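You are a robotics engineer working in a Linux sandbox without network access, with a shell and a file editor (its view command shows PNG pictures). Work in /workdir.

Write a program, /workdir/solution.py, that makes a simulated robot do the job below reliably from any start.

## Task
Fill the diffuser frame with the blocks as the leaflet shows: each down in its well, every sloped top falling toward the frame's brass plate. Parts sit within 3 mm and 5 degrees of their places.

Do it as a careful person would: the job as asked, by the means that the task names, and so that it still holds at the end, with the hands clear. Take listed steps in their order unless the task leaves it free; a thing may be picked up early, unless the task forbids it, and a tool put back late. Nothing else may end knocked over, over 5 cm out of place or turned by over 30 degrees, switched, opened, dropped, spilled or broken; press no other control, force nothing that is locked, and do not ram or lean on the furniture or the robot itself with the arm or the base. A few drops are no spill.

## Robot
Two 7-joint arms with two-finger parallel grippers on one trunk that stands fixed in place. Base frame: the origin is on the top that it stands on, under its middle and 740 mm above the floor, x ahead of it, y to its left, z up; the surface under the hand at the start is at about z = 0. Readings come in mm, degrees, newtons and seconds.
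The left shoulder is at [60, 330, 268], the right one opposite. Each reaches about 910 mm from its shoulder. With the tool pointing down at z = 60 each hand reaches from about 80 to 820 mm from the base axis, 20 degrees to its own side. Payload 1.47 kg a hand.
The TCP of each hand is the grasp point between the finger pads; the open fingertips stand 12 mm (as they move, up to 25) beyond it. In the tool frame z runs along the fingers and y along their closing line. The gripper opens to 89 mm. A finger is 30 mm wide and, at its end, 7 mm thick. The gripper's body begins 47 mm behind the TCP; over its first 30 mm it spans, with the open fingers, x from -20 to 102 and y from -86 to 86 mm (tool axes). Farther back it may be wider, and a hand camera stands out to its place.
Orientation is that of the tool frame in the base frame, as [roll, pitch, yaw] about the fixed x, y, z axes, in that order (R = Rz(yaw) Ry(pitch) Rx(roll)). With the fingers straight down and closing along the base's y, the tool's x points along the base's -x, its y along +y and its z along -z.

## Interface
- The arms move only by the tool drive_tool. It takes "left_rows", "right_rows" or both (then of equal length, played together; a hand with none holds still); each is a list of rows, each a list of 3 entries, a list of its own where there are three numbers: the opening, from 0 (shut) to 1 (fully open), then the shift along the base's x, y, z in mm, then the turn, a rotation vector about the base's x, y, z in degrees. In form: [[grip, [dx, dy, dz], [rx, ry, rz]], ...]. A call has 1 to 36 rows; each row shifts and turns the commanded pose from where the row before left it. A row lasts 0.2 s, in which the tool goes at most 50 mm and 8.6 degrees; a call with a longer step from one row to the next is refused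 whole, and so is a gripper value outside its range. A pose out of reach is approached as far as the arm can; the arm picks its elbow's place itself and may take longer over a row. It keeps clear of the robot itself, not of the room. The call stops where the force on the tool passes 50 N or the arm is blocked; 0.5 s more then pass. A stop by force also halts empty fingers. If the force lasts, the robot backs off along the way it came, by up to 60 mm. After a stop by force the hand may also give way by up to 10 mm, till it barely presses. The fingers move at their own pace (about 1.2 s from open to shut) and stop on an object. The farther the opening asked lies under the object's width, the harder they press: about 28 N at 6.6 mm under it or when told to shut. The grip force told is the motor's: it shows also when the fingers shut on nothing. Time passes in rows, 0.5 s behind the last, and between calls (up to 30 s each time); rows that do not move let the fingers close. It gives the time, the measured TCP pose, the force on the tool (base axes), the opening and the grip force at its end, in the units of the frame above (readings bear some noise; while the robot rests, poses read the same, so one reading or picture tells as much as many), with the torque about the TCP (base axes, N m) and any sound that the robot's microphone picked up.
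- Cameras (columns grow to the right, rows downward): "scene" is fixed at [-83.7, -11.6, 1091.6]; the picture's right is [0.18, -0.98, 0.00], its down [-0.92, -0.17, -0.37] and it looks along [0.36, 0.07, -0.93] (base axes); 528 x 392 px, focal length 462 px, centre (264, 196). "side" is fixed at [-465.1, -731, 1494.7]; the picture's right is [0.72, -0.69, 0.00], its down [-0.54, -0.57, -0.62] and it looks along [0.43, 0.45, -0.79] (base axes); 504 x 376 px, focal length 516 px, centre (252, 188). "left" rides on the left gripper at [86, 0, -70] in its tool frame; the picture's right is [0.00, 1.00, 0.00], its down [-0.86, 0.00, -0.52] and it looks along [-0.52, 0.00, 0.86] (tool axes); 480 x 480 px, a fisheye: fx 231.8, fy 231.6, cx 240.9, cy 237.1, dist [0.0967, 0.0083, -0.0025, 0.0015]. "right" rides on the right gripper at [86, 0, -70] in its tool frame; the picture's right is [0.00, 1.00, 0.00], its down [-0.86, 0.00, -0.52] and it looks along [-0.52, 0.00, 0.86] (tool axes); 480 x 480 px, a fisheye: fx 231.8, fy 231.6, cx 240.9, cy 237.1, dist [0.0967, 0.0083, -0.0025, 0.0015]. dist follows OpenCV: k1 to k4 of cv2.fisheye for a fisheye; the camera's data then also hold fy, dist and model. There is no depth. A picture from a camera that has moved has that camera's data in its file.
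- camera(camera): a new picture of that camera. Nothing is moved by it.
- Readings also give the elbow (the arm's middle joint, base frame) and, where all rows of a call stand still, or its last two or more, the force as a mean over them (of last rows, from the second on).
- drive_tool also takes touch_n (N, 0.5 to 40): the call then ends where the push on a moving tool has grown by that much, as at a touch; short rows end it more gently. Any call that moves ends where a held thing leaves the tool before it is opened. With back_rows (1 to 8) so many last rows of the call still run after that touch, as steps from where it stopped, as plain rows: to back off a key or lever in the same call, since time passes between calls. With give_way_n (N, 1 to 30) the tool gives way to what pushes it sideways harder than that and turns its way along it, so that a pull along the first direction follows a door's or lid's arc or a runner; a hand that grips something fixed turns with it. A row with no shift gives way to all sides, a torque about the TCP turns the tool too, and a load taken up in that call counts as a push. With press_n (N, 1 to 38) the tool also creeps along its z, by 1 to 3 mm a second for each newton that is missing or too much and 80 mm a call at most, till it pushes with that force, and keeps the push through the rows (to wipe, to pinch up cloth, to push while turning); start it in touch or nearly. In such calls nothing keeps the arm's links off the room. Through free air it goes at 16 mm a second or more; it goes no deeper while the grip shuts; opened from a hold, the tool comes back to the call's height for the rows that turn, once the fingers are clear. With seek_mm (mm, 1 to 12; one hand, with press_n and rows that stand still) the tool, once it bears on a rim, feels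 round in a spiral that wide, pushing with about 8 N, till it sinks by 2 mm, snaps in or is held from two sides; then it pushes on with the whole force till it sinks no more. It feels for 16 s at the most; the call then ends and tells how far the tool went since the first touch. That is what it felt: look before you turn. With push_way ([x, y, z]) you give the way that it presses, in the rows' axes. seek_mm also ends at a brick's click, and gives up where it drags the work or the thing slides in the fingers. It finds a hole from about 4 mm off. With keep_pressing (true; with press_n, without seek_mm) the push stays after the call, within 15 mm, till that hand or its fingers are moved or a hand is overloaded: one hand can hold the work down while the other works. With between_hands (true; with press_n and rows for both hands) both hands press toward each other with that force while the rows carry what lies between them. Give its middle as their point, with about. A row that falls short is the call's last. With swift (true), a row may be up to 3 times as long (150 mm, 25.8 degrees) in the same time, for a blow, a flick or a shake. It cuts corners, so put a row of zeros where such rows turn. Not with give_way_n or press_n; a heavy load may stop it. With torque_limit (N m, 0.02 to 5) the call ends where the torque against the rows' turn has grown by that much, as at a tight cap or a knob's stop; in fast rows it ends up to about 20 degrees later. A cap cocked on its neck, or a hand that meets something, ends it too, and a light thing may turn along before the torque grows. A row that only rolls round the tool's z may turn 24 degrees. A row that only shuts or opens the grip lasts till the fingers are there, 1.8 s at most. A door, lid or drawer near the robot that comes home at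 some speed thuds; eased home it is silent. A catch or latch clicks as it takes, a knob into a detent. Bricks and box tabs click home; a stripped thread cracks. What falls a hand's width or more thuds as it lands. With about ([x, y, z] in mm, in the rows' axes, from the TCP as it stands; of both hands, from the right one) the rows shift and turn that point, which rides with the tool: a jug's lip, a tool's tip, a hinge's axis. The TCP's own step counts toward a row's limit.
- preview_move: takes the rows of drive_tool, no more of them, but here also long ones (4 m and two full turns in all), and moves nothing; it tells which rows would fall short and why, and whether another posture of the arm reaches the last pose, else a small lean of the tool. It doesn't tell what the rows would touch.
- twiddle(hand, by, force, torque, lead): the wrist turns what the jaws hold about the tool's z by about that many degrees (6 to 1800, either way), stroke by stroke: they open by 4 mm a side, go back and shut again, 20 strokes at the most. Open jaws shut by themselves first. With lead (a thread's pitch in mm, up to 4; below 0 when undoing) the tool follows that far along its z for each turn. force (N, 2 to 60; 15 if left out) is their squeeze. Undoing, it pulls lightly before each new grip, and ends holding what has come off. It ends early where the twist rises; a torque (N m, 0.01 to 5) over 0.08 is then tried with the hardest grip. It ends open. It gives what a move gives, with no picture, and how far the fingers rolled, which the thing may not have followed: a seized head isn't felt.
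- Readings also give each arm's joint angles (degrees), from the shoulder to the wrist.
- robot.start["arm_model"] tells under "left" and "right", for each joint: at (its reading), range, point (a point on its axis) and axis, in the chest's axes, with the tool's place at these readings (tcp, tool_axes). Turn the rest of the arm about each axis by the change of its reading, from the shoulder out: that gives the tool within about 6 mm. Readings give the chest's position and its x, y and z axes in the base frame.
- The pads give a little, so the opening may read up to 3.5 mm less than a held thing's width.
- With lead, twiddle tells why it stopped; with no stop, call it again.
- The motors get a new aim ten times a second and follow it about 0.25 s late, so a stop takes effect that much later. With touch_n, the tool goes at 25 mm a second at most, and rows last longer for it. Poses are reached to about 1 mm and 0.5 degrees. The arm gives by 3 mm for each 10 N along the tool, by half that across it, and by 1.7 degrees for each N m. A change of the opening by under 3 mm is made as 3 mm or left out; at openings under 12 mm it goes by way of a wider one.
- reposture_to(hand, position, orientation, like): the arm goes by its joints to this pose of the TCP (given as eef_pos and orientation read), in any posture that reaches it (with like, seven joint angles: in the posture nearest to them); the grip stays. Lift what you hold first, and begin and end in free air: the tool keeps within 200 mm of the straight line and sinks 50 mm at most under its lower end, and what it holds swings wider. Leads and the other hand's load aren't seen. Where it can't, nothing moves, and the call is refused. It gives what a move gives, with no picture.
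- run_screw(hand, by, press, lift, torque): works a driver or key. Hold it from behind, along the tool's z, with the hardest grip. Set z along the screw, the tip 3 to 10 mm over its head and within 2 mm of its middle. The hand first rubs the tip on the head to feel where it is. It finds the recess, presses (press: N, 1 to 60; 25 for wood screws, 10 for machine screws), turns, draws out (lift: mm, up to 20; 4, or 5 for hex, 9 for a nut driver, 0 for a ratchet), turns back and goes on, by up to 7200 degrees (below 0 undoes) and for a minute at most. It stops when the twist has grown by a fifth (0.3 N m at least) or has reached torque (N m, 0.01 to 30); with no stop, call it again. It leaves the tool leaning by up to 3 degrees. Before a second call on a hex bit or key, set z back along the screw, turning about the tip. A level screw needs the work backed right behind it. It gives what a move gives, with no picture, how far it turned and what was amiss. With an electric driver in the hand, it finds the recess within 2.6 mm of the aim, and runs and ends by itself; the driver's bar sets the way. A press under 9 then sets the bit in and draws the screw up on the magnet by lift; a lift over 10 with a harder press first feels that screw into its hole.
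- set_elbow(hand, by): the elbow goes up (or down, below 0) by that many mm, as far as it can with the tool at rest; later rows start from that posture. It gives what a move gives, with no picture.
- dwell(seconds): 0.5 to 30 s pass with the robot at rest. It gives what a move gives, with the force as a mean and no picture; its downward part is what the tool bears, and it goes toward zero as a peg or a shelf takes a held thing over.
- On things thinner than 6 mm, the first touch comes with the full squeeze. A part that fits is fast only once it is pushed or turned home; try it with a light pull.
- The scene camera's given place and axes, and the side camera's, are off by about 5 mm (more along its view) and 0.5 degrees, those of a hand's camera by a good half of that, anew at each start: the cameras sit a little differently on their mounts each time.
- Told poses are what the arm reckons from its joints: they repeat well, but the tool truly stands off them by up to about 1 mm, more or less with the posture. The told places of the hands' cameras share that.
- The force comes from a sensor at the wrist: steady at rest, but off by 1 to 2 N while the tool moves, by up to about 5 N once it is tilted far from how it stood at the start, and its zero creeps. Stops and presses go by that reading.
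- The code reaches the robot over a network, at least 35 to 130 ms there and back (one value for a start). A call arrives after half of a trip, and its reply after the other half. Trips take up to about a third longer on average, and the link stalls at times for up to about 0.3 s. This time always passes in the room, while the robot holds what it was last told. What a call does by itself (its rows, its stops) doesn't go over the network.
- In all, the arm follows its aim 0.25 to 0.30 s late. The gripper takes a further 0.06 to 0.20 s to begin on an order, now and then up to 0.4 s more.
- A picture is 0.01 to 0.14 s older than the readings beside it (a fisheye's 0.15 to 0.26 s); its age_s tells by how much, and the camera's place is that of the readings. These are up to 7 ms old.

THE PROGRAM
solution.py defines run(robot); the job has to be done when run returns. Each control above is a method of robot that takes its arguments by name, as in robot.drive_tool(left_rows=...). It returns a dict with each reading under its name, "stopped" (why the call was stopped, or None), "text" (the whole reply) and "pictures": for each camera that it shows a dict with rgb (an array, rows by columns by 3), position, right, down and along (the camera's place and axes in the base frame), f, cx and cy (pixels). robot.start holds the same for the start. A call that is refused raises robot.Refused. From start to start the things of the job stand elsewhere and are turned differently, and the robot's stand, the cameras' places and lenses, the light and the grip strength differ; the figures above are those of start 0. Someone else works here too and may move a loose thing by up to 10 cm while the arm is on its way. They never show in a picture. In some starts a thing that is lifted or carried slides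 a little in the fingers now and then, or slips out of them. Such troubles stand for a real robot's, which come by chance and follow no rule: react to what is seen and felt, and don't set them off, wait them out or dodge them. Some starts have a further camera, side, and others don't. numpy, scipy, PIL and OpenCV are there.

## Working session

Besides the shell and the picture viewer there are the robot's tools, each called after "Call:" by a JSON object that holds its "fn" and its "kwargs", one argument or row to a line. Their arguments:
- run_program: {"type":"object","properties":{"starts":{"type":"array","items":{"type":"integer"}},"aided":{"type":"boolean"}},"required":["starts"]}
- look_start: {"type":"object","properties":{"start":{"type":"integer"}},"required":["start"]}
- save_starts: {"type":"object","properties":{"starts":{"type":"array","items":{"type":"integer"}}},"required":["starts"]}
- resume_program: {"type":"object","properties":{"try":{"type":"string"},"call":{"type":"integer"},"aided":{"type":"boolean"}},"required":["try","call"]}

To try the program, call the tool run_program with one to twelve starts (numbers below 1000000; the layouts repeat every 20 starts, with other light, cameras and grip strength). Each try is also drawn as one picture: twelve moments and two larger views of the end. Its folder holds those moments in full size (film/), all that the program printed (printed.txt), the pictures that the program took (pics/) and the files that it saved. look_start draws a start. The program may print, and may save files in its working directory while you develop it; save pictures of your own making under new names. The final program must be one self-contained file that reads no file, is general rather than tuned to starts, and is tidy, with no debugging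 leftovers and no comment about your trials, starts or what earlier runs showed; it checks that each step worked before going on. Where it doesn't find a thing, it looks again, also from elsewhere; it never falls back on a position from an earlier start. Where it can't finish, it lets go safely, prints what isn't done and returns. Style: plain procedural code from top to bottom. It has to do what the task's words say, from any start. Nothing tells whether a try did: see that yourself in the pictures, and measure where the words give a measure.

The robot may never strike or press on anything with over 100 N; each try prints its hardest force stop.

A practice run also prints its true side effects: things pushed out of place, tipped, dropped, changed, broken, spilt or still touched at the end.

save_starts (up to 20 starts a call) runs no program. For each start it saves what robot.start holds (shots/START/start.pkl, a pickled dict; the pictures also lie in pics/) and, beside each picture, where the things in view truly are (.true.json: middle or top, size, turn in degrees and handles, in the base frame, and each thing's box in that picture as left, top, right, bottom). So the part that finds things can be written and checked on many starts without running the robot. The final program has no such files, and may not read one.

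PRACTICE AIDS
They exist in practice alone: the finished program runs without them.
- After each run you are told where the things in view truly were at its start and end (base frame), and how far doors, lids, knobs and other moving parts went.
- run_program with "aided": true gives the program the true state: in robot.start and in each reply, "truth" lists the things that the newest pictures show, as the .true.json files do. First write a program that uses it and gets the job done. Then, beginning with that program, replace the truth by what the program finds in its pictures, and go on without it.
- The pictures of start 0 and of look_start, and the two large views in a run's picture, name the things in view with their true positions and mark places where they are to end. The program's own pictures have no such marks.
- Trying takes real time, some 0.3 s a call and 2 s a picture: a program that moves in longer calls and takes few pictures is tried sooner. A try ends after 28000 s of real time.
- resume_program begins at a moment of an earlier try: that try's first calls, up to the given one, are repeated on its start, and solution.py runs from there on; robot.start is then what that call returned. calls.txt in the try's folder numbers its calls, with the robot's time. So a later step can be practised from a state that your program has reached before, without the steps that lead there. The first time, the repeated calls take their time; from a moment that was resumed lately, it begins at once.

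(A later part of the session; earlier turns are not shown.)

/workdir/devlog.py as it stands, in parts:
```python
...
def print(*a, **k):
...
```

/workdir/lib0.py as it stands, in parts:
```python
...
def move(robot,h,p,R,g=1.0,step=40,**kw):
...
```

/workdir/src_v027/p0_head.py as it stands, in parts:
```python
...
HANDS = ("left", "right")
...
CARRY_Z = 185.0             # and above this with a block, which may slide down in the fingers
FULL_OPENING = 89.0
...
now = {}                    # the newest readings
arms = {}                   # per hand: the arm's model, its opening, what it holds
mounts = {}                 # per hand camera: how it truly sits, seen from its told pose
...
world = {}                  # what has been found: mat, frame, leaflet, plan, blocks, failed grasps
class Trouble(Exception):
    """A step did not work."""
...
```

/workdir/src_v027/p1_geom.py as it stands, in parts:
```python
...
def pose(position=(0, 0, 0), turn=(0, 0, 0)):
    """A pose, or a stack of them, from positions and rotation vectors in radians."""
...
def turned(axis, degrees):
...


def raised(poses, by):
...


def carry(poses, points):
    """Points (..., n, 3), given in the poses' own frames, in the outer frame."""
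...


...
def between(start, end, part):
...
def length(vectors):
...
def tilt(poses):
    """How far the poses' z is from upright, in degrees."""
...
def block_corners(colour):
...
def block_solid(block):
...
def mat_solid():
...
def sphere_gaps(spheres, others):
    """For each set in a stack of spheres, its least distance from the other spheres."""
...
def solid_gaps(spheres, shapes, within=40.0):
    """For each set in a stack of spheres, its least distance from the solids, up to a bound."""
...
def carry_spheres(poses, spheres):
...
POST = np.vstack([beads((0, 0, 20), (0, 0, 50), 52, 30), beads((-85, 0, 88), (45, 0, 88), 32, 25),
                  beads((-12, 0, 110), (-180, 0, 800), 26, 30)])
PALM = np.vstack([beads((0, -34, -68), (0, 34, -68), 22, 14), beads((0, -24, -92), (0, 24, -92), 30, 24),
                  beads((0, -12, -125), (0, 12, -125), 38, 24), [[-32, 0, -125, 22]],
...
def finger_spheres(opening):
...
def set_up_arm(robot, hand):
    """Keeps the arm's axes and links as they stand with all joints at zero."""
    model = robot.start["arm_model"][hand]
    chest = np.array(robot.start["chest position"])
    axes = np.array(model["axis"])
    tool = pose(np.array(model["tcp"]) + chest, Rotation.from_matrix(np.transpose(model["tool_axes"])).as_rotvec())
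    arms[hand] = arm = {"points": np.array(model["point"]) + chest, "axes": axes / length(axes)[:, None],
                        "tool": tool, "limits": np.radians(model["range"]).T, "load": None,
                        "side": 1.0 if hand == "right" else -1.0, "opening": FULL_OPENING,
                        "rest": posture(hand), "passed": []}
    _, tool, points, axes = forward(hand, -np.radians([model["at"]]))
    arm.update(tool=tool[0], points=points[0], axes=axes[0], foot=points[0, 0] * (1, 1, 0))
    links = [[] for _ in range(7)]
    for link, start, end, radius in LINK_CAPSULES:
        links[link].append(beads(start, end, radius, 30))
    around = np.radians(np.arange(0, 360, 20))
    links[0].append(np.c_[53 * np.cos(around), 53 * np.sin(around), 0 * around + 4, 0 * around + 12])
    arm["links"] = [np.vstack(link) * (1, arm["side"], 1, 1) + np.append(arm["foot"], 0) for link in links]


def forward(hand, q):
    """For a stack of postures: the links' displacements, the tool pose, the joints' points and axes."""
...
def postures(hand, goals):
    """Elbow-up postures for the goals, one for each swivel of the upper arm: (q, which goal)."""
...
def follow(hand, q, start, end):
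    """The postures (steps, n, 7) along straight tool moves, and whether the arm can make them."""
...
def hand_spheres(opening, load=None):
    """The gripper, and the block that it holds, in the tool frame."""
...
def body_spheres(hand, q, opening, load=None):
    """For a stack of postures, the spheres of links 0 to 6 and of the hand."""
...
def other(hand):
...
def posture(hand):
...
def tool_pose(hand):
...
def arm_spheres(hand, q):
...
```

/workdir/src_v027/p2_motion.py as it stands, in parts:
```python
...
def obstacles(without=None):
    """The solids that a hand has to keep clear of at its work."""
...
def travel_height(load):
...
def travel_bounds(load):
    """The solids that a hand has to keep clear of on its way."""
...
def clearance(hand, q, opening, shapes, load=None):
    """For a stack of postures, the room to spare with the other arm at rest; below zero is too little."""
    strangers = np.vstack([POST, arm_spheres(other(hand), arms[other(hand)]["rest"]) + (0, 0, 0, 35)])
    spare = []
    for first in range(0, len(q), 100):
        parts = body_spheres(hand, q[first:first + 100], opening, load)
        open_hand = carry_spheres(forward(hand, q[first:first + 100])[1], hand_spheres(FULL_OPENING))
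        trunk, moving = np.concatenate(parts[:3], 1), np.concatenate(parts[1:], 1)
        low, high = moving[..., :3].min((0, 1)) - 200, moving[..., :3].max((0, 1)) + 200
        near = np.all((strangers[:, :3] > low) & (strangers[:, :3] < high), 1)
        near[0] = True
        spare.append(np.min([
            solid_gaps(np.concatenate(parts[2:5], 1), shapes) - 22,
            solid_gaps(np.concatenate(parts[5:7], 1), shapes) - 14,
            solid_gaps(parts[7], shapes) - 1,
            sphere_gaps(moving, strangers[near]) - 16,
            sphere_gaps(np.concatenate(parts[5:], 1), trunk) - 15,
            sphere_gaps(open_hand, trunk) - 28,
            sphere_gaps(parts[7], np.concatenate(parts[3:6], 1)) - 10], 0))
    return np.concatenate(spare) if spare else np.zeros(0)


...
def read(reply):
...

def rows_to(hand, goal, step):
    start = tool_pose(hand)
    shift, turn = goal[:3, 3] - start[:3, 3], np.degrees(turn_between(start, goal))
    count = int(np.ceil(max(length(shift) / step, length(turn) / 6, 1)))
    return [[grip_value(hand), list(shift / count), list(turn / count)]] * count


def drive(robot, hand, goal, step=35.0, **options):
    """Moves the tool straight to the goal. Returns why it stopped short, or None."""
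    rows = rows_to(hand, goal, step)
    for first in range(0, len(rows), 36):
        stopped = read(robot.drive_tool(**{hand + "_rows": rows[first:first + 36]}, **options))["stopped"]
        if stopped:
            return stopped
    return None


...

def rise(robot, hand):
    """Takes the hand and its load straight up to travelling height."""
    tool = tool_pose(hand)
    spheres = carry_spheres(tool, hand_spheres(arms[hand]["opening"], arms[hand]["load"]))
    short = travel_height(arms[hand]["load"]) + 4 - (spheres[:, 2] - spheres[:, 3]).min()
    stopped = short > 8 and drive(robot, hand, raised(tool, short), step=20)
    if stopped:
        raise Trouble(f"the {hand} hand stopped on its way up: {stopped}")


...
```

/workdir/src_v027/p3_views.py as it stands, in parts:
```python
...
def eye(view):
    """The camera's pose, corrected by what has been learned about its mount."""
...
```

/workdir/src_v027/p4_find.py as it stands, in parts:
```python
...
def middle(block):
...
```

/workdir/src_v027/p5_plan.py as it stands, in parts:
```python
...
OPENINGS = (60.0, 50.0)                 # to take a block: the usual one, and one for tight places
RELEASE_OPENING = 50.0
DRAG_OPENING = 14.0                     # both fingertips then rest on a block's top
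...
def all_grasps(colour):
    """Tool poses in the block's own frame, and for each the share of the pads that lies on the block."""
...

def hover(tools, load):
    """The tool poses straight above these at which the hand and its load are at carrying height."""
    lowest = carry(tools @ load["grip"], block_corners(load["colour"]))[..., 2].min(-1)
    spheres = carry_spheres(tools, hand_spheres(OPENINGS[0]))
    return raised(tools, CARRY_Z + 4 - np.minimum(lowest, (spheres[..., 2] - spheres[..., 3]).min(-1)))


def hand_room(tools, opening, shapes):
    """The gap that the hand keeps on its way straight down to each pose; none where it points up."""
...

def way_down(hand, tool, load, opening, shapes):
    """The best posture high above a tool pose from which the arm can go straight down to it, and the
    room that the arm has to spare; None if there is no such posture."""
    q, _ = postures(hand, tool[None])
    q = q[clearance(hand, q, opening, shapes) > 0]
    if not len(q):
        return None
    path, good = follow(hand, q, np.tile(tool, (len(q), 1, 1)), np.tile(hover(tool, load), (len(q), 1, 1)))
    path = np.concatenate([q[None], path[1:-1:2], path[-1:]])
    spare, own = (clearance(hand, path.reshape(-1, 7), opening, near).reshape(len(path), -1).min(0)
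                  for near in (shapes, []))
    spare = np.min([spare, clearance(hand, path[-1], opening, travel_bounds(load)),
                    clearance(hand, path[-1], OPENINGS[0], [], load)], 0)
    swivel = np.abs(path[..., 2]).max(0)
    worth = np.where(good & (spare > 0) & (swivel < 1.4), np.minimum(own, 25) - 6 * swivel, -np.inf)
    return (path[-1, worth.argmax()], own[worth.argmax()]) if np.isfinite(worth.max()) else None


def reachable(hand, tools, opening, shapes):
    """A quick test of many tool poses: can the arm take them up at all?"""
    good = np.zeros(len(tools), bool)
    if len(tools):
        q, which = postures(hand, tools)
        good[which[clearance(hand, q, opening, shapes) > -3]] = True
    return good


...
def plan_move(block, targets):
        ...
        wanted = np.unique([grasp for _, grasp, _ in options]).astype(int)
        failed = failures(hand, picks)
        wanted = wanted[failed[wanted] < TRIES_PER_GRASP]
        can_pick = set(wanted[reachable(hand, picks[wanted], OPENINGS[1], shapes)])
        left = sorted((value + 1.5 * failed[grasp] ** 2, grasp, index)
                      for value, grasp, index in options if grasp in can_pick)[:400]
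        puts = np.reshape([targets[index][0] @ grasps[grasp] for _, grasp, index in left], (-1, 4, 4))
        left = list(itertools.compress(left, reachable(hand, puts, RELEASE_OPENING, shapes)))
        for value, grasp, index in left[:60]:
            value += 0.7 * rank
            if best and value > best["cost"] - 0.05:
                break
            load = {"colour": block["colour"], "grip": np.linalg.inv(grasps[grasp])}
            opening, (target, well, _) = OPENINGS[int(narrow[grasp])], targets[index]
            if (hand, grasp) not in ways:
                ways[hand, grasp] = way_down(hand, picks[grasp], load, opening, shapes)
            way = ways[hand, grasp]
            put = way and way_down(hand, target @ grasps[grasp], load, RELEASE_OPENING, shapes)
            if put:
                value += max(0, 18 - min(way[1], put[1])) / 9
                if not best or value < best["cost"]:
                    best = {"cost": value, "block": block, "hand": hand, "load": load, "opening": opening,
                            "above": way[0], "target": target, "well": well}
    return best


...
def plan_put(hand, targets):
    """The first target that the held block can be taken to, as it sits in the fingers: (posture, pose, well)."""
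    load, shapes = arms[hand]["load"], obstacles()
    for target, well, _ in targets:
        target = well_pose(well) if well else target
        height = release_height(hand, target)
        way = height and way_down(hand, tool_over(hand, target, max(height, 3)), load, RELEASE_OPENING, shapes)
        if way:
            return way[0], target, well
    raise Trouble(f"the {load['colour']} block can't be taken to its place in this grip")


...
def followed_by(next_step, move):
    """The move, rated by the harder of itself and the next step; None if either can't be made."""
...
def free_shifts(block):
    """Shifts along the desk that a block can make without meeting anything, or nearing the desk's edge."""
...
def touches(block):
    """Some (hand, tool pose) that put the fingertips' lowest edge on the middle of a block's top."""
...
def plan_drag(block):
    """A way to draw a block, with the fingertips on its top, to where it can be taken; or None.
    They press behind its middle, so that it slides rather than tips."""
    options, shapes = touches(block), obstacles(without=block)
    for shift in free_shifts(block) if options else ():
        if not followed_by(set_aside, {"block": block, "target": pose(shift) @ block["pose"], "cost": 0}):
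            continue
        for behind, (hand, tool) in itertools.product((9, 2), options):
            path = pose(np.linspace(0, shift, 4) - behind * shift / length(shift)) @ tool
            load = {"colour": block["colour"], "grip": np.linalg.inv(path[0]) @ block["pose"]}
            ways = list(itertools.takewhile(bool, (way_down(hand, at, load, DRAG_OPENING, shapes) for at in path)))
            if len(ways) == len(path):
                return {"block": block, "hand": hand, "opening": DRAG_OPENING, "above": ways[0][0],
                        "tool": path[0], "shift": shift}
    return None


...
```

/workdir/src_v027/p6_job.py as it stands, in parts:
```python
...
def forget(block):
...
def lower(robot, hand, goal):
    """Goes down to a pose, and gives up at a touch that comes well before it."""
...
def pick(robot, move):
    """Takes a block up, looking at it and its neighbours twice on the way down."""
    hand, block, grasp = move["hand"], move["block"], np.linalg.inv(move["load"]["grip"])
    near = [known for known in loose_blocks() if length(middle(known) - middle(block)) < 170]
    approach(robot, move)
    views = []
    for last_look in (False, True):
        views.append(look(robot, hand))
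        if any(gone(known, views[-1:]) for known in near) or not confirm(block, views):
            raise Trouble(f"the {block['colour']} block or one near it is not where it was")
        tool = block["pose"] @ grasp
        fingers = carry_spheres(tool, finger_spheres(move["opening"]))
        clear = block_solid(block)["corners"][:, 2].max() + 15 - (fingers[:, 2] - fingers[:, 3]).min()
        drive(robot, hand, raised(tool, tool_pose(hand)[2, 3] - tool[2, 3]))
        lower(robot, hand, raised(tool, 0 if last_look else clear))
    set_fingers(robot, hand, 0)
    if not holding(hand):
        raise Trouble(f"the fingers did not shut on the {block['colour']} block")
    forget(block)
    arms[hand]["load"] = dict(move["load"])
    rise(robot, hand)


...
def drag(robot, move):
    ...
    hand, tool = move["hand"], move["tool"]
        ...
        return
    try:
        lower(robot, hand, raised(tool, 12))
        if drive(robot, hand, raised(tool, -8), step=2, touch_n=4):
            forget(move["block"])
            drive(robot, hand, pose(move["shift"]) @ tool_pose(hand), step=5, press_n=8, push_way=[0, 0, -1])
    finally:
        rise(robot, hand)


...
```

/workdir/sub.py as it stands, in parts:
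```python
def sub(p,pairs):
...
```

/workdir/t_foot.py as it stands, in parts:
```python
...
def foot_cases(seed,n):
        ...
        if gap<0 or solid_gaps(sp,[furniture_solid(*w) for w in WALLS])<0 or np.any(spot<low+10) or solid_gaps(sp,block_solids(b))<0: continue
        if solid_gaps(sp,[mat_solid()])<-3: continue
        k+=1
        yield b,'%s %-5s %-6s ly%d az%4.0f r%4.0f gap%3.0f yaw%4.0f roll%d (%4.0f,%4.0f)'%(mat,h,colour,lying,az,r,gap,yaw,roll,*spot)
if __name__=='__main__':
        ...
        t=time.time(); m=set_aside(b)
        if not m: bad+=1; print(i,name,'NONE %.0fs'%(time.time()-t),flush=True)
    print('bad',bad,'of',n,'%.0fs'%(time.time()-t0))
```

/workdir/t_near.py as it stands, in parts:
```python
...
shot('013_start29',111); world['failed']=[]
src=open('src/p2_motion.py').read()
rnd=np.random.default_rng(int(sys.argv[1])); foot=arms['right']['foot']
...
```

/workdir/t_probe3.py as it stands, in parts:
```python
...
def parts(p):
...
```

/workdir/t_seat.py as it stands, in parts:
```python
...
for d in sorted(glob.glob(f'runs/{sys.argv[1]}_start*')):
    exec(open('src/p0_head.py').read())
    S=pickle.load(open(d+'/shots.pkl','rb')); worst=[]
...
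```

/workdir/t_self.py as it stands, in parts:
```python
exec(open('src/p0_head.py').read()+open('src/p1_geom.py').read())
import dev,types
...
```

```bash
cd /workdir && python - <<'E'
from sub import sub
sub('src/p0_head.py',[('''arms = {}                   # per hand: the arm's model, its opening, what it holds''','''arms = {}                   # per hand: the arm's model, its opening, what it holds, its way up''')])
sub('src/p1_geom.py',[
('''PALM = np.vstack(''','''# The robot keeps its hands out of these spheres about each foot.
FOOT_GUARD = np.array([[17, 0, 62, 69], [-22, 0, 63, 70], [4, 0, 123, 66]])
PALM = np.vstack('''),
('''"rest": posture(hand), "passed": []}''','''"rest": posture(hand), "passed": [], "way up": []}'''),
('''    arm["links"] = [np.vstack(link) * (1, arm["side"], 1, 1) + np.append(arm["foot"], 0) for link in links]
''','''    arm["links"] = [np.vstack(link) * (1, arm["side"], 1, 1) + np.append(arm["foot"], 0) for link in links]
    arm["guard"] = FOOT_GUARD + np.append(arm["foot"], 0)
'''),
])
sub('src/p2_motion.py',[
('''    strangers = np.vstack([POST, arm_spheres(other(hand), arms[other(hand)]["rest"]) + (0, 0, 0, 35)])
    spare = []
''','''    resting = body_spheres(other(hand), arms[other(hand)]["rest"][None], FULL_OPENING)
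    strangers = np.vstack([POST] + [part[0] + (0, 0, 0, 10 if link < 3 else 35)
                                    for link, part in enumerate(resting) if link])
    feet = np.vstack([arm["links"][0] for arm in arms.values()])
    guards = np.vstack([arm["guard"] for arm in arms.values()])
    spare = []
'''),
('''        open_hand = carry_spheres(forward(hand, q[first:first + 100])[1], hand_spheres(FULL_OPENING))
        trunk, moving = np.concatenate(parts[:3], 1), np.concatenate(parts[1:], 1)
''','''        bare_hand = parts[7][:, :len(hand_spheres(opening))]
        shoulder, moving = np.concatenate(parts[1:3], 1), np.concatenate(parts[1:], 1)
'''),
('''            sphere_gaps(np.concatenate(parts[5:], 1), trunk) - 15,
            sphere_gaps(open_hand, trunk) - 28,
''','''            sphere_gaps(np.concatenate(parts[5:], 1), shoulder) - 15,
            sphere_gaps(bare_hand, shoulder) - 26,
            sphere_gaps(parts[7], feet) - 5,
            sphere_gaps(np.concatenate(parts[4:7] + [bare_hand], 1), guards) - 3,
'''),
('''def rise(robot, hand):
    """Takes the hand and its load straight up to travelling height."""
    tool = tool_pose(hand)
    spheres = carry_spheres(tool, hand_spheres(arms[hand]["opening"], arms[hand]["load"]))
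    short = travel_height(arms[hand]["load"]) + 4 - (spheres[:, 2] - spheres[:, 3]).min()
    stopped = short > 8 and drive(robot, hand, raised(tool, short), step=20)
    if stopped:
        raise Trouble(f"the {hand} hand stopped on its way up: {stopped}")
''','''def hover(tool, opening, load):
    """The tool pose straight above this one at which the hand and its load are at travelling height."""
    spheres = carry_spheres(tool, hand_spheres(opening, load))
    return raised(tool, travel_height(load) + 4 - (spheres[:, 2] - spheres[:, 3]).min())


def rise(robot, hand):
    """Takes the hand and its load up to travelling height: by the way that it came down, or else straight."""
    arm = arms[hand]
    for stop in arm["way up"] or [hover(tool_pose(hand), arm["opening"], arm["load"])]:
        stopped = stop[2, 3] > tool_pose(hand)[2, 3] + 8 and drive(robot, hand, stop, step=20)
        if stopped:
            raise Trouble(f"the {hand} hand stopped on its way up: {stopped}")
    arm["way up"] = []
'''),
])
sub('src/p5_plan.py',[
('''def hover(tools, load):
    """The tool poses straight above these at which the hand and its load are at carrying height."""
    lowest = carry(tools @ load["grip"], block_corners(load["colour"]))[..., 2].min(-1)
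    spheres = carry_spheres(tools, hand_spheres(OPENINGS[0]))
    return raised(tools, CARRY_Z + 4 - np.minimum(lowest, (spheres[..., 2] - spheres[..., 3]).min(-1)))
''','''def clear_of(block, tool, opening):
    """The tool pose straight above this one at which the fingers stand clear of a block."""
    fingers = carry_spheres(tool, finger_spheres(opening))
    return raised(tool, block_solid(block)["corners"][:, 2].max() + 15 - (fingers[:, 2] - fingers[:, 3]).min())
'''),
('''def way_down(hand, tool, load, opening, shapes):
    """The best posture high above a tool pose from which the arm can go straight down to it, and the
    room that the arm has to spare; None if there is no such posture."""
    q, _ = postures(hand, tool[None])
    q = q[clearance(hand, q, opening, shapes) > 0]
    if not len(q):
        return None
    path, good = follow(hand, q, np.tile(tool, (len(q), 1, 1)), np.tile(hover(tool, load), (len(q), 1, 1)))
    path = np.concatenate([q[None], path[1:-1:2], path[-1:]])
    spare, own = (clearance(hand, path.reshape(-1, 7), opening, near).reshape(len(path), -1).min(0)
                  for near in (shapes, []))
    spare = np.min([spare, clearance(hand, path[-1], opening, travel_bounds(load)),
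                    clearance(hand, path[-1], OPENINGS[0], [], load)], 0)
    swivel = np.abs(path[..., 2]).max(0)
    worth = np.where(good & (spare > 0) & (swivel < 1.4), np.minimum(own, 25) - 6 * swivel, -np.inf)
    return (path[-1, worth.argmax()], own[worth.argmax()]) if np.isfinite(worth.max()) else None
''','''def way_through(hand, stops, load, opening, shapes):
    """How the arm can best take the tool through these poses, up to travelling height: its posture
    there and the room that it has to spare. None if it can't."""
    def least_room(path, near, carried=None):
        return clearance(hand, path.reshape(-1, 7), opening, near, carried).reshape(len(path), -1).min(0)

    q, _ = postures(hand, stops[0][None])
    path = q[None, clearance(hand, q, opening, shapes) > 0]
    for start, end in zip(stops, stops[1:]):
        if not path.size:
            return None
        leg, good = follow(hand, path[-1], np.tile(start, (path.shape[1], 1, 1)), np.tile(end, (path.shape[1], 1, 1)))
        path = np.concatenate([path, leg[1:-1:2], leg[-1:]])[:, good]
    if not path.size:
        return None
    aslant = leg[:, good] if len(stops) > 2 else path[-1:]
    spare = np.min([least_room(path, shapes), least_room(aslant, shapes, load),
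                    least_room(path[-1:], travel_bounds(load), load)], 0)
    own, swivel = least_room(path, []), np.abs(path[..., 2]).max(0)
    worth = np.where((spare > 0) & (swivel < 1.4), np.minimum(own, 25) - 6 * swivel, -np.inf)
    best = worth.argmax()
    return {"above": path[-1, best], "room": own[best]} if np.isfinite(worth[best]) else None


def way_down(hand, tool, load, opening, shapes):
    return way_through(hand, [tool, hover(tool, opening, load)], load, opening, shapes)


def way_in(hand, block, tool, load, opening, shapes):
    """The way to a tool pose at a block: straight down or, beside an arm's foot, aslant from farther out
    till just over the block. Its "way up" holds the poses that lead back, as seen from that tool pose."""
    top = hover(tool, opening, load)
    outward = min(((tool[:3, 3] - arm["foot"]) * (1, 1, 0) for arm in arms.values()), key=length)
    ways = [[top]]
    for aside in turned("z", [0, 50, -50])[:, :3, :3] @ outward if length(outward) < 200 else ():
        ways.append([clear_of(block, tool, opening), pose(90 * aside / length(aside)) @ top])
    for stops in ways:
        way = way_through(hand, [tool] + stops, load, opening, shapes)
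        if way:
            return dict(way, way_up=np.linalg.inv(tool) @ np.array(stops))
    return None
'''),
('''        for value, grasp, index in left[:60]:
            value += 0.7 * rank
            if best and value > best["cost"] - 0.05:
                break
''','''        tries = 0
        for value, grasp, index in left:
            value += 0.7 * rank
            if tries > 60 or (best and value > best["cost"] - 0.05):
                break
'''),
('''                ways[hand, grasp] = way_down(hand, picks[grasp], load, opening, shapes)
            way = ways[hand, grasp]
            put = way and way_down(hand, target @ grasps[grasp], load, RELEASE_OPENING, shapes)
            if put:
                value += max(0, 18 - min(way[1], put[1])) / 9
                if not best or value < best["cost"]:
                    best = {"cost": value, "block": block, "hand": hand, "load": load, "opening": opening,
                            "above": way[0], "target": target, "well": well}
''','''                ways[hand, grasp] = way_in(hand, block, picks[grasp], load, opening, shapes)
            way = ways[hand, grasp]
            tries += bool(way)
            put = way and way_down(hand, target @ grasps[grasp], load, RELEASE_OPENING, shapes)
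            if put:
                value += max(0, 18 - min(way["room"], put["room"])) / 9
                if not best or value < best["cost"]:
                    best = dict(way, cost=value, block=block, hand=hand, load=load, opening=opening,
                                target=target, well=well)
'''),
('''            return way[0], target, well''','''            return way["above"], target, well'''),
('''    for shift in free_shifts(block) if options else ():
        if not followed_by(set_aside, {"block": block, "target": pose(shift) @ block["pose"], "cost": 0}):
            continue
        for behind, (hand, tool) in itertools.product((9, 2), options):
            path = pose(np.linspace(0, shift, 4) - behind * shift / length(shift)) @ tool
            load = {"colour": block["colour"], "grip": np.linalg.inv(path[0]) @ block["pose"]}
            ways = list(itertools.takewhile(bool, (way_down(hand, at, load, DRAG_OPENING, shapes) for at in path)))
            if len(ways) == len(path):
                return {"block": block, "hand": hand, "opening": DRAG_OPENING, "above": ways[0][0],
                        "tool": path[0], "shift": shift}
    return None
''','''    for shift in free_shifts(block) if options else ():
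        if not followed_by(set_aside, {"block": block, "target": pose(shift) @ block["pose"], "cost": 0}):
            continue
        for behind, (hand, tool) in itertools.product((9, 2), options):
            start, end = pose(np.outer((0, 1), shift) - behind * shift / length(shift)) @ tool
            along = way_through(hand, [start, end, hover(end, DRAG_OPENING, None)], None, DRAG_OPENING, shapes)
            way = along and way_in(hand, block, start, None, DRAG_OPENING, shapes)
            if way:
                return dict(way, block=block, hand=hand, opening=DRAG_OPENING, tool=start, shift=shift)
    return None
'''),
])
sub('src/p5_plan.py',[('''Its "way up" holds''','''Its "way_up" holds''')])
for f in ('src/p1_geom.py','src/p2_motion.py'):
    s=open(f).read().replace('"way up"','"way_up"'); open(f,'w').write(s)
sub('src/p6_job.py',[
('''        fingers = carry_spheres(tool, finger_spheres(move["opening"]))
        clear = block_solid(block)["corners"][:, 2].max() + 15 - (fingers[:, 2] - fingers[:, 3]).min()
        drive(robot, hand, raised(tool, tool_pose(hand)[2, 3] - tool[2, 3]))
        lower(robot, hand, raised(tool, 0 if last_look else clear))
''','''        arms[hand]["way_up"] = list(tool @ move["way_up"])
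        stops = [arms[hand]["way_up"][-1], clear_of(block, tool, move["opening"]), tool]
        drive(robot, hand, stops[last_look])
        lower(robot, hand, stops[last_look + 1])
'''),
('''    try:
        lower(robot, hand, raised(tool, 12))
        if drive(robot, hand, raised(tool, -8), step=2, touch_n=4):
            forget(move["block"])
''','''    try:
        arms[hand]["way_up"] = list(tool @ move["way_up"])
        lower(robot, hand, clear_of(move["block"], tool, DRAG_OPENING))
        if drive(robot, hand, raised(tool, -8), step=2, touch_n=4):
            forget(move["block"])
            arms[hand]["way_up"] = []
'''),
])
E
python - <<'E'
s=open('/workdir/t_foot.py').read()
s=s.replace("        if solid_gaps(sp,[mat_solid()])<-3: continue\n","        if solid_gaps(sp,[mat_solid()])<-3: continue\n        world['blocks']=[x for x in world['blocks'] if x is b or x['well']]\n")
s=s.replace("        if not m: bad+=1;","        if m and len(m['way_up'])>1: bent+=1\n        if not m: bad+=1;").replace("bad=0;","bad=bent=0;").replace("print('bad',bad,","print('bent',bent,'bad',bad,")
open('/workdir/t_foot.py','w').write(s)
E
export OMP_NUM_THREADS=1 OPENBLAS_NUM_THREADS=1; timeout 560 python -u t_foot.py 1 60 > /tmp/f1.txt & timeout 560 python -u t_foot.py 2 60 > /tmp/f2.txt; wait; cat /tmp/f1.txt /tmp/f2.txt
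```

```text
1 (370, -48) right white  ly1 az -45 r  99 gap 14 yaw 349 roll2 ( 130,-399) NONE 2s
10 (370, 103) left  white  ly1 az -37 r 112 gap 24 yaw 208 roll0 ( 149, 263) NONE 2s
12 (370, -48) left  blue   ly1 az  68 r 118 gap 32 yaw 351 roll1 ( 104, 440) NONE 1s
16 (370, 103) left  red    ly1 az  20 r 107 gap 21 yaw  95 roll1 ( 161, 366) NONE 2s
25 (319, 53) left  yellow ly1 az  83 r 129 gap 26 yaw 109 roll3 (  77, 458) NONE 1s
35 (369, 53) left  white  ly1 az  86 r 159 gap 67 yaw  49 roll2 (  71, 489) NONE 1s
48 (370, -48) left  yellow ly0 az  87 r 123 gap 40 yaw 263 roll3 (  67, 453) NONE 3s
49 (370, -48) left  yellow ly1 az  89 r 153 gap 51 yaw 103 roll1 (  62, 483) NONE 1s
54 (370, -48) left  yellow ly1 az  41 r 101 gap 15 yaw 298 roll0 ( 136, 396) NONE 1s
bent 10 bad 9 of 60 230s
2 (370, -48) left  red    ly1 az  27 r 167 gap 60 yaw 246 roll2 ( 209, 405) NONE 1s
10 (370, 103) left  white  ly1 az  65 r  94 gap  2 yaw  21 roll1 (  99, 416) NONE 1s
13 (369, 53) left  yellow ly1 az  64 r  95 gap  9 yaw 348 roll1 ( 102, 415) NONE 1s
14 (319, 53) left  blue   ly1 az  92 r 145 gap 24 yaw 266 roll1 (  55, 475) NONE 1s
19 (319, 53) left  white  ly1 az  60 r 137 gap 45 yaw 102 roll1 ( 129, 449) NONE 1s
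21 (369, 53) left  white  ly1 az -28 r  92 gap  9 yaw  54 roll0 ( 141, 286) NONE 1s
23 (370, -48) right yellow ly1 az -16 r 108 gap 23 yaw 264 roll1 ( 163,-360) NONE 2s
32 (370, -48) left  white  ly0 az  54 r 141 gap 55 yaw 305 roll1 ( 144, 444) NONE 1s
43 (319, 104) left  red    ly1 az  54 r  97 gap 10 yaw 340 roll2 ( 118, 408) NONE 1s
44 (370, -48) left  yellow ly1 az   8 r  93 gap  8 yaw 292 roll2 ( 152, 343) NONE 1s
57 (370, -48) right white  ly1 az -55 r  98 gap 13 yaw 227 roll1 ( 117,-410) NONE 1s
bent 8 bad 11 of 60 276s
```

```bash
cd /workdir && export OMP_NUM_THREADS=1 OPENBLAS_NUM_THREADS=1 && cat > t_terms.py <<'E'
exec(open('t_case.py').read())
def terms(hand,q,opening,shapes,load=None):
    P=body_spheres(other(hand), arms[other(hand)]["rest"][None], 89)
    o2=np.concatenate(P[1:3],1)[0]+(0,0,0,10); o3=np.concatenate(P[3:],1)[0]+(0,0,0,35)
    feet = np.vstack([arm["links"][0] for arm in arms.values()]); guards = np.vstack([arm["guard"] for arm in arms.values()])
    parts = body_spheres(hand, q, opening, load); bare=parts[7][:, :len(hand_spheres(opening))]
    sh, moving = np.concatenate(parts[1:3], 1), np.concatenate(parts[1:], 1)
    return np.minimum(99,np.array([solid_gaps(np.concatenate(parts[2:5], 1), shapes) - 22,
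            solid_gaps(np.concatenate(parts[5:7], 1), shapes) - 14,
            solid_gaps(parts[7], shapes) - 1,
            sphere_gaps(moving, POST) - 16,sphere_gaps(moving, o2) - 16,sphere_gaps(moving, o3) - 16,
            sphere_gaps(np.concatenate(parts[5:], 1), sh) - 15,
            sphere_gaps(bare, sh) - 26,sphere_gaps(parts[7], feet) - 5,sphere_gaps(np.concatenate(parts[4:7]+[bare],1), guards) - 3]).T)
E
cat > t_dbg.py <<'E'
exec(open('t_terms.py').read()); exec(open('t_foot.py').read().split("if __name__")[0].split('\n',1)[1])
want={1:[1,10,12,16,25,35,48,49,54],2:[2,10,13,14,19,21,23,32,43,44,57]}
seed=int(sys.argv[1])
for i,(b,name) in enumerate(foot_cases(seed,60)):
    if i not in want[seed]: continue
    grasps,share=all_grasps(b['colour']); picks=b['pose']@grasps; shapes=obstacles(without=b)
    room=hand_room(picks,50,shapes); P=picks[room>2]; G=grasps[room>2]
    print(i,name,len(P),'touches',len(touches(b)),'shifts',len(list(free_shifts(b))))
    own=min(HANDS,key=lambda h:length(middle(b)-arms[h]['foot']))
    for h in (own,other(own)):
        q,w=postures(h,P) if len(P) else ([],[])
        if not len(q): print('    ',h,'no IK'); continue
        T=np.vstack([terms(h,q[i:i+50],50,shapes) for i in range(0,len(q),50)])
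        m=(T if h==own else np.delete(T,[4,5],1)).min(1); k=m.argmax()
        ok=np.unique(w[T.min(1)>0])[:20]
        print('    %-5s'%h,'n>0 %3d'%(m>0).sum(),T[k].round().astype(int),'lean %.0f'%tilt(P[w[k]]@turned('x',180)),'ways',sum(bool(way_in(h,b,P[j],{'colour':b['colour'],'grip':np.linalg.inv(G[j])},50,shapes)) for j in ok),'of',len(ok))
E
timeout 560 python -u t_dbg.py 1 > /tmp/f1.txt & timeout 560 python -u t_dbg.py 2 > /tmp/f2.txt; wait; cat /tmp/f1.txt /tmp/f2.txt
```

```text
1 (370, -48) right white  ly1 az -45 r  99 gap 14 yaw 349 roll2 ( 130,-399) 253 touches 4 shifts 29
    right n>0  13 [18 26 11 99 99 99 63 52 29  4] lean 60 ways 0 of 5
    left  n>0   0 [  18   26    5   17 -104   75   99   99  -26  -39] lean 15 ways 0 of 0
10 (370, 103) left  white  ly1 az -37 r 112 gap 24 yaw 208 roll0 ( 149, 263) 257 touches 16 shifts 34
    left  n>0  26 [18 26  4 99 99 99 59 48 19  3] lean 60 ways 0 of 14
    right n>0   0 [ 18  26   8  70  19 -27  99  99  20  -4] lean 30 ways 0 of 0
12 (370, -48) left  blue   ly1 az  68 r 118 gap 32 yaw 351 roll1 ( 104, 440) 112 touches 0 shifts 9
    left  n>0   4 [18 13  3 72 99 99 72 61 17  5] lean 74 ways 0 of 4
     right no IK
16 (370, 103) left  red    ly1 az  20 r 107 gap 21 yaw  95 roll1 ( 161, 366) 332 touches 16 shifts 23
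    left  n>0  22 [18 26 14 99 99 99 30 19 25  7] lean 30 ways 2 of 6
    right n>0   0 [ 18  13   3  29  44  99  99  99   2 -12] lean 74 ways 0 of 0
25 (319, 53) left  yellow ly1 az  83 r 129 gap 26 yaw 109 roll3 (  77, 458) 288 touches 12 shifts 35
    left  n>0   0 [18 -7  5 99 99 99 24 13 17 -1] lean 15 ways 0 of 0
    right n>0   0 [  18   26   24   19 -104   63   99   99   -3  -12] lean 15 ways 0 of 0
35 (369, 53) left  white  ly1 az  86 r 159 gap 67 yaw  49 roll2 (  71, 489) 157 touches 16 shifts 37
    left  n>0   0 [18 -7 10 99 99 99 -8 29 38 22] lean 15 ways 0 of 0
    right n>0   0 [  18   26    8   -6 -102   65   99   99    4  -10] lean 30 ways 0 of 0
48 (370, -48) left  yellow ly0 az  87 r 123 gap 40 yaw 263 roll3 (  67, 453) 445 touches 8 shifts 6
    left  n>0  52 [18 26 17 87 99 99 65 54 28  7] lean 75 ways 6 of 20
    right n>0   0 [ 18  26   4  15 -97  59  99  99 -16 -14] lean 16 ways 0 of 0
49 (370, -48) left  yellow ly1 az  89 r 153 gap 51 yaw 103 roll1 (  62, 483) 65 touches 13 shifts 0
    left  n>0   0 [ 18  13   1  99  99  99  -8  11 -64 -95] lean 74 ways 0 of 0
    right n>0   0 [ 18  26   1  27 -97  99  99  99 -23 -42] lean 30 ways 0 of 0
54 (370, -48) left  yellow ly1 az  41 r 101 gap 15 yaw 298 roll0 ( 136, 396) 167 touches 3 shifts 18
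    left  n>0   0 [ 18  26   8  99  99  99  28  17  -2 -34] lean 60 ways 0 of 0
    right n>0   0 [ 18  26   8  99  17  99  99  99  -2 -34] lean 60 ways 0 of 0
2 (370, -48) left  red    ly1 az  27 r 167 gap 60 yaw 246 roll2 ( 209, 405) 121 touches 16 shifts 9
    left  n>0   0 [  8  10   1  84  99  99  44  42   1 -34] lean 75 ways 0 of 0
    right n>0 164 [ 18  26  18  63 -20  -1  99  99  46  14] lean 15 ways 0 of 0
10 (370, 103) left  white  ly1 az  65 r  94 gap  2 yaw  21 roll1 (  99, 416) 266 touches 3 shifts 26
    left  n>0   0 [18 26 11 99 99 99 54 43 20 -1] lean 60 ways 0 of 0
    right n>0   0 [  18   26    5  -12 -112   70   99   99  -27  -42] lean 15 ways 0 of 0
13 (369, 53) left  yellow ly1 az  64 r  95 gap  9 yaw 348 roll1 ( 102, 415) 335 touches 1 shifts 29
    left  n>0   0 [-3 26  8 99 99 99 47 36  9 -6] lean 60 ways 0 of 0
     right no IK
14 (319, 53) left  blue   ly1 az  92 r 145 gap 24 yaw 266 roll1 (  55, 475) 164 touches 16 shifts 29
    left  n>0   0 [ 18 -12   5  99  99  99  19   8  10  -6] lean 15 ways 0 of 0
    right n>0   0 [ 18  26  18  -2 -93  87  99  99   9  -7] lean 30 ways 0 of 0
19 (319, 53) left  white  ly1 az  60 r 137 gap 45 yaw 102 roll1 ( 129, 449) 143 touches 15 shifts 24
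    left  n>0   0 [ 18   3   2  99  99  99 -14  38  47  35] lean 15 ways 0 of 0
    right n>0   0 [ 18  26   4  34 -68  39  99  99  13   0] lean 15 ways 0 of 0
21 (369, 53) left  white  ly1 az -28 r  92 gap  9 yaw  54 roll0 ( 141, 286) 253 touches 0 shifts 28
    left  n>0   0 [ 18  12   2 -19  99  99  40  29 -10 -19] lean 74 ways 0 of 0
    right n>0   0 [ 18  26   1  -7  13  99  99  99  -9 -25] lean 60 ways 0 of 0
23 (370, -48) right yellow ly1 az -16 r 108 gap 23 yaw 264 roll1 ( 163,-360) 356 touches 16 shifts 22
    right n>0   4 [18 12  3 99 99 99 79 68 16  2] lean 75 ways 0 of 2
    left  n>0   0 [ 18  13   3  35  44  99  99  99   4 -14] lean 74 ways 0 of 0
32 (370, -48) left  white  ly0 az  54 r 141 gap 55 yaw 305 roll1 ( 144, 444) 112 touches 5 shifts 16
    left  n>0   0 [ 18  26   7  99  99  99  57  46  14 -24] lean 60 ways 0 of 0
    right n>0   0 [ 18  25   6  46 -33   5  99  99   8  -9] lean 16 ways 0 of 0
43 (319, 104) left  red    ly1 az  54 r  97 gap 10 yaw 340 roll2 ( 118, 408) 291 touches 2 shifts 17
    left  n>0   0 [18 26  3 99 99 99 35 24 21 -1] lean 45 ways 0 of 0
    right n>0   0 [18 26  3 87 24  1 99 99 21 -1] lean 45 ways 0 of 0
44 (370, -48) left  yellow ly1 az   8 r  93 gap  8 yaw 292 roll2 ( 152, 343) 261 touches 0 shifts 19
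    left  n>0   0 [ 18  26   8  99  99  99  45  34   7 -13] lean 60 ways 0 of 0
    right n>0   0 [ 18  26   8  95  34  99  99  99   7 -13] lean 60 ways 0 of 0
57 (370, -48) right white  ly1 az -55 r  98 gap 13 yaw 227 roll1 ( 117,-410) 268 touches 7 shifts 25
    right n>0   0 [18 14  5 99 99 99 64 53  5 -3] lean 75 ways 0 of 0
    left  n>0   0 [ 18  26   4  99  15  84  99  99  -5 -41] lean 60 ways 0 of 0
```

```bash
cd /workdir && python - <<'E'
from sub import sub
import re
sub('src/p2_motion.py',[
('''def rows_to(hand, goal, step):
    start = tool_pose(hand)
    shift,''','''def rows_between(hand, start, goal, step):
    shift,'''),
('''def drive(robot, hand, goal, step=35.0, **options):
    """Moves the tool straight to the goal. Returns why it stopped short, or None."""
    rows = rows_to(hand, goal, step)
''','''def drive(robot, hand, goals, step=35.0, **options):
    """Moves the tool straight to a goal, or to several in turn. Returns why it stopped short, or None."""
    legs = itertools.pairwise([tool_pose(hand), *np.reshape(goals, (-1, 4, 4))])
    rows = [row for start, goal in legs for row in rows_between(hand, start, goal, step)]
'''),
('''    arm = arms[hand]
    for stop in arm["way_up"] or [hover(tool_pose(hand), arm["opening"], arm["load"])]:
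        stopped = stop[2, 3] > tool_pose(hand)[2, 3] + 8 and drive(robot, hand, stop, step=20)
        if stopped:
            raise Trouble(f"the {hand} hand stopped on its way up: {stopped}")
    arm["way_up"] = []
''','''    arm, tool = arms[hand], tool_pose(hand)
    stops = arm["way_up"] or [hover(tool, arm["opening"], arm["load"])]
    stopped = drive(robot, hand, [stop for stop in stops if stop[2, 3] > tool[2, 3] + 8], step=20)
    if stopped:
        raise Trouble(f"the {hand} hand stopped on its way up: {stopped}")
    arm["way_up"] = []
'''),
])
s=open('src/p5_plan.py').read()
a=s.index('def way_through'); b=s.index('def reachable')
s=s[:a]+'''def way_through(hand, stops, load, opening, shapes):
    """How the arm can best take the tool through these poses, up to travelling height: its posture
    there and the room that it has to spare. None if it can't."""
    def least_room(path, near, carried=None):
        return clearance(hand, path.reshape(-1, 7), opening, near, carried).reshape(len(path), -1).min(0)

    q, _ = postures(hand, stops[0][None])
    path = q[None, clearance(hand, q, opening, shapes) > 0]
    for leg in itertools.pairwise(stops):
        if path.size:
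            steps, good = follow(hand, path[-1], *(np.tile(end, (path.shape[1], 1, 1)) for end in leg))
            path = np.concatenate([path, steps[:-1:2], steps[-1:]])[:, good]
    if not path.size:
        return None
    own = np.minimum(least_room(path[:1], []), least_room(path[1:], [], load))
    spare = np.min([own, least_room(path, shapes), least_room(path[-1:], travel_bounds(load), load)], 0)
    swivel = np.abs(path[..., 2]).max(0)
    worth = np.where((spare > 0) & (swivel < 1.4), np.minimum(own, 25) - 6 * swivel, -np.inf)
    best = worth.argmax()
    return {"above": path[-1, best], "room": own[best]} if np.isfinite(worth[best]) else None


def way_down(hand, tool, load, opening, shapes):
    return way_through(hand, [tool, hover(tool, opening, load)], load, opening, shapes)


def bent_ways(block, tool, load, opening, shapes):
    """Ways up from a tool pose beside an arm's foot: a little way straight up, or back along the fingers,
    and from there aslant, away from the foot. On them the open hand misses the block, and the load the rest."""
    outward = min(((tool[:3, 3] - arm["foot"]) * (1, 1, 0) for arm in arms.values()), key=length)
    if length(outward) > 200:
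        return
    bends = [clear_of(block, tool, opening), tool @ pose((0, 0, -55))]
    for bend, aside in itertools.product(bends, turned("z", [0, 50, -50])[:, :3, :3] @ outward):
        top = pose(90 * aside / length(aside)) @ hover(bend, opening, load)
        tools = np.array([between(start, end, part) for start, end in ((tool, bend), (bend, top))
                          for part in np.linspace(0.2, 1, 12)])
        if min(solid_gaps(carry_spheres(tools, hand_spheres(opening)), [block_solid(block)]).min(),
               solid_gaps(carry_spheres(tools, hand_spheres(opening, load)), shapes).min()) > 1:
            yield [bend, top]


def way_in(hand, block, tool, load, opening, shapes):
    """A way to a tool pose at a block, straight down if that can be. Its two stops, one near the block
    and one at travelling height, are given as seen from that tool pose."""
    straight = [clear_of(block, tool, opening), hover(tool, opening, load)]
    for stops in itertools.chain([straight], bent_ways(block, tool, load, opening, shapes)):
        way = way_through(hand, [tool] + stops, load, opening, shapes)
        if way:
            return dict(way, stops=np.linalg.inv(tool) @ np.array(stops))
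    return None


'''+s[b:]
open('src/p5_plan.py','w').write(s)
sub('src/p6_job.py',[
('''        arms[hand]["way_up"] = list(tool @ move["way_up"])
        stops = [arms[hand]["way_up"][-1], clear_of(block, tool, move["opening"]), tool]
        drive(robot, hand, stops[last_look])
        lower(robot, hand, stops[last_look + 1])
''','''        low, high = arms[hand]["way_up"] = list(tool @ move["stops"])
        drive(robot, hand, low if last_look else high)
        lower(robot, hand, tool if last_look else low)
'''),
('''        arms[hand]["way_up"] = list(tool @ move["way_up"])
        lower(robot, hand, clear_of(move["block"], tool, DRAG_OPENING))
        if drive(robot, hand, raised(tool, -8), step=2, touch_n=4):
''','''        low, _ = arms[hand]["way_up"] = list(tool @ move["stops"])
        lower(robot, hand, low)
        lower(robot, hand, between(low, tool, 1 - 5 / (low - tool)[2, 3]))
        if drive(robot, hand, raised(tool_pose(hand), -14), step=2, touch_n=4):
'''),
])
sub('t_foot.py',[("len(m['way_up'])>1","length((b['pose']@np.linalg.inv(m['load']['grip'])@(m['stops'][1]-np.eye(4)))[:2,3])>1")])
E
export OMP_NUM_THREADS=1 OPENBLAS_NUM_THREADS=1; timeout 570 python -u t_foot.py 1 60 > /tmp/f1.txt & timeout 570 python -u t_foot.py 2 60 > /tmp/f2.txt; wait; cat /tmp/f1.txt /tmp/f2.txt
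```

```text
12 (370, -48) left  blue   ly1 az  68 r 118 gap 32 yaw 351 roll1 ( 104, 440) NONE 2s
25 (319, 53) left  yellow ly1 az  83 r 129 gap 26 yaw 109 roll3 (  77, 458) NONE 1s
35 (369, 53) left  white  ly1 az  86 r 159 gap 67 yaw  49 roll2 (  71, 489) NONE 1s
48 (370, -48) left  yellow ly0 az  87 r 123 gap 40 yaw 263 roll3 (  67, 453) NONE 6s
49 (370, -48) left  yellow ly1 az  89 r 153 gap 51 yaw 103 roll1 (  62, 483) NONE 1s
54 (370, -48) left  yellow ly1 az  41 r 101 gap 15 yaw 298 roll0 ( 136, 396) NONE 1s
bent 15 bad 6 of 60 340s
2 (370, -48) left  red    ly1 az  27 r 167 gap 60 yaw 246 roll2 ( 209, 405) NONE 1s
10 (370, 103) left  white  ly1 az  65 r  94 gap  2 yaw  21 roll1 (  99, 416) NONE 2s
13 (369, 53) left  yellow ly1 az  64 r  95 gap  9 yaw 348 roll1 ( 102, 415) NONE 1s
14 (319, 53) left  blue   ly1 az  92 r 145 gap 24 yaw 266 roll1 (  55, 475) NONE 1s
19 (319, 53) left  white  ly1 az  60 r 137 gap 45 yaw 102 roll1 ( 129, 449) NONE 1s
21 (369, 53) left  white  ly1 az -28 r  92 gap  9 yaw  54 roll0 ( 141, 286) NONE 1s
23 (370, -48) right yellow ly1 az -16 r 108 gap 23 yaw 264 roll1 ( 163,-360) NONE 2s
32 (370, -48) left  white  ly0 az  54 r 141 gap 55 yaw 305 roll1 ( 144, 444) NONE 1s
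43 (319, 104) left  red    ly1 az  54 r  97 gap 10 yaw 340 roll2 ( 118, 408) NONE 2s
44 (370, -48) left  yellow ly1 az   8 r  93 gap  8 yaw 292 roll2 ( 152, 343) NONE 2s
57 (370, -48) right white  ly1 az -55 r  98 gap 13 yaw 227 roll1 ( 117,-410) NONE 1s
bent 16 bad 11 of 60 393s
```

```bash
cd /workdir && export OMP_NUM_THREADS=1 OPENBLAS_NUM_THREADS=1 && cat > t_dbg.py <<'E'
exec(open('t_terms.py').read()); exec(open('t_foot.py').read().split("if __name__")[0].split('\n',1)[1])
want={1:[12,25,35,48,49,54],2:[2,10,13,14,19,21,23,32,43,44,57]}
seed=int(sys.argv[1])
for i,(b,name) in enumerate(foot_cases(seed,60)):
    if i not in want[seed]: continue
    t=time.time(); d=plan_drag(b)
    print(i,name,'touches',len(touches(b)),'shifts',len(list(free_shifts(b))),d and (d['hand'],d['shift'].round()[:2],tilt(d['tool']@turned('x',180)).round()),'%.0fs'%(time.time()-t),flush=True)
E
timeout 570 python -u t_dbg.py 1 > /tmp/f1.txt & timeout 570 python -u t_dbg.py 2 > /tmp/f2.txt; wait; cat /tmp/f1.txt /tmp/f2.txt
```

```text
12 (370, -48) left  blue   ly1 az  68 r 118 gap 32 yaw 351 roll1 ( 104, 440) touches 0 shifts 9 None 0s
25 (319, 53) left  yellow ly1 az  83 r 129 gap 26 yaw 109 roll3 (  77, 458) touches 12 shifts 35 ('left', array([-42.,  17.]), np.float64(30.0)) 13s
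35 (369, 53) left  white  ly1 az  86 r 159 gap 67 yaw  49 roll2 (  71, 489) touches 16 shifts 37 ('left', array([-45.,   0.]), np.float64(15.0)) 8s
48 (370, -48) left  yellow ly0 az  87 r 123 gap 40 yaw 263 roll3 (  67, 453) touches 8 shifts 6 None 25s
49 (370, -48) left  yellow ly1 az  89 r 153 gap 51 yaw 103 roll1 (  62, 483) touches 13 shifts 0 None 0s
54 (370, -48) left  yellow ly1 az  41 r 101 gap 15 yaw 298 roll0 ( 136, 396) touches 3 shifts 18 None 35s
2 (370, -48) left  red    ly1 az  27 r 167 gap 60 yaw 246 roll2 ( 209, 405) touches 16 shifts 9 None 8s
10 (370, 103) left  white  ly1 az  65 r  94 gap  2 yaw  21 roll1 (  99, 416) touches 3 shifts 26 None 101s
13 (369, 53) left  yellow ly1 az  64 r  95 gap  9 yaw 348 roll1 ( 102, 415) touches 1 shifts 29 None 111s
14 (319, 53) left  blue   ly1 az  92 r 145 gap 24 yaw 266 roll1 (  55, 475) touches 16 shifts 29 ('left', array([-42.,  17.]), np.float64(30.0)) 6s
19 (319, 53) left  white  ly1 az  60 r 137 gap 45 yaw 102 roll1 ( 129, 449) touches 15 shifts 24 ('left', array([-130.,    0.]), np.float64(45.0)) 24s
21 (369, 53) left  white  ly1 az -28 r  92 gap  9 yaw  54 roll0 ( 141, 286) touches 0 shifts 28 None 1s
23 (370, -48) right yellow ly1 az -16 r 108 gap 23 yaw 264 roll1 ( 163,-360) touches 16 shifts 22 ('left', array([17., 42.]), np.float64(60.0)) 14s
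32 (370, -48) left  white  ly0 az  54 r 141 gap 55 yaw 305 roll1 ( 144, 444) touches 5 shifts 16 ('left', array([ 32., -32.]), np.float64(45.0)) 19s
43 (319, 104) left  red    ly1 az  54 r  97 gap 10 yaw 340 roll2 ( 118, 408) touches 2 shifts 17 None 71s
44 (370, -48) left  yellow ly1 az   8 r  93 gap  8 yaw 292 roll2 ( 152, 343) touches 0 shifts 19 None 1s
57 (370, -48) right white  ly1 az -55 r  98 gap 13 yaw 227 roll1 ( 117,-410) touches 7 shifts 25 None 138s
```

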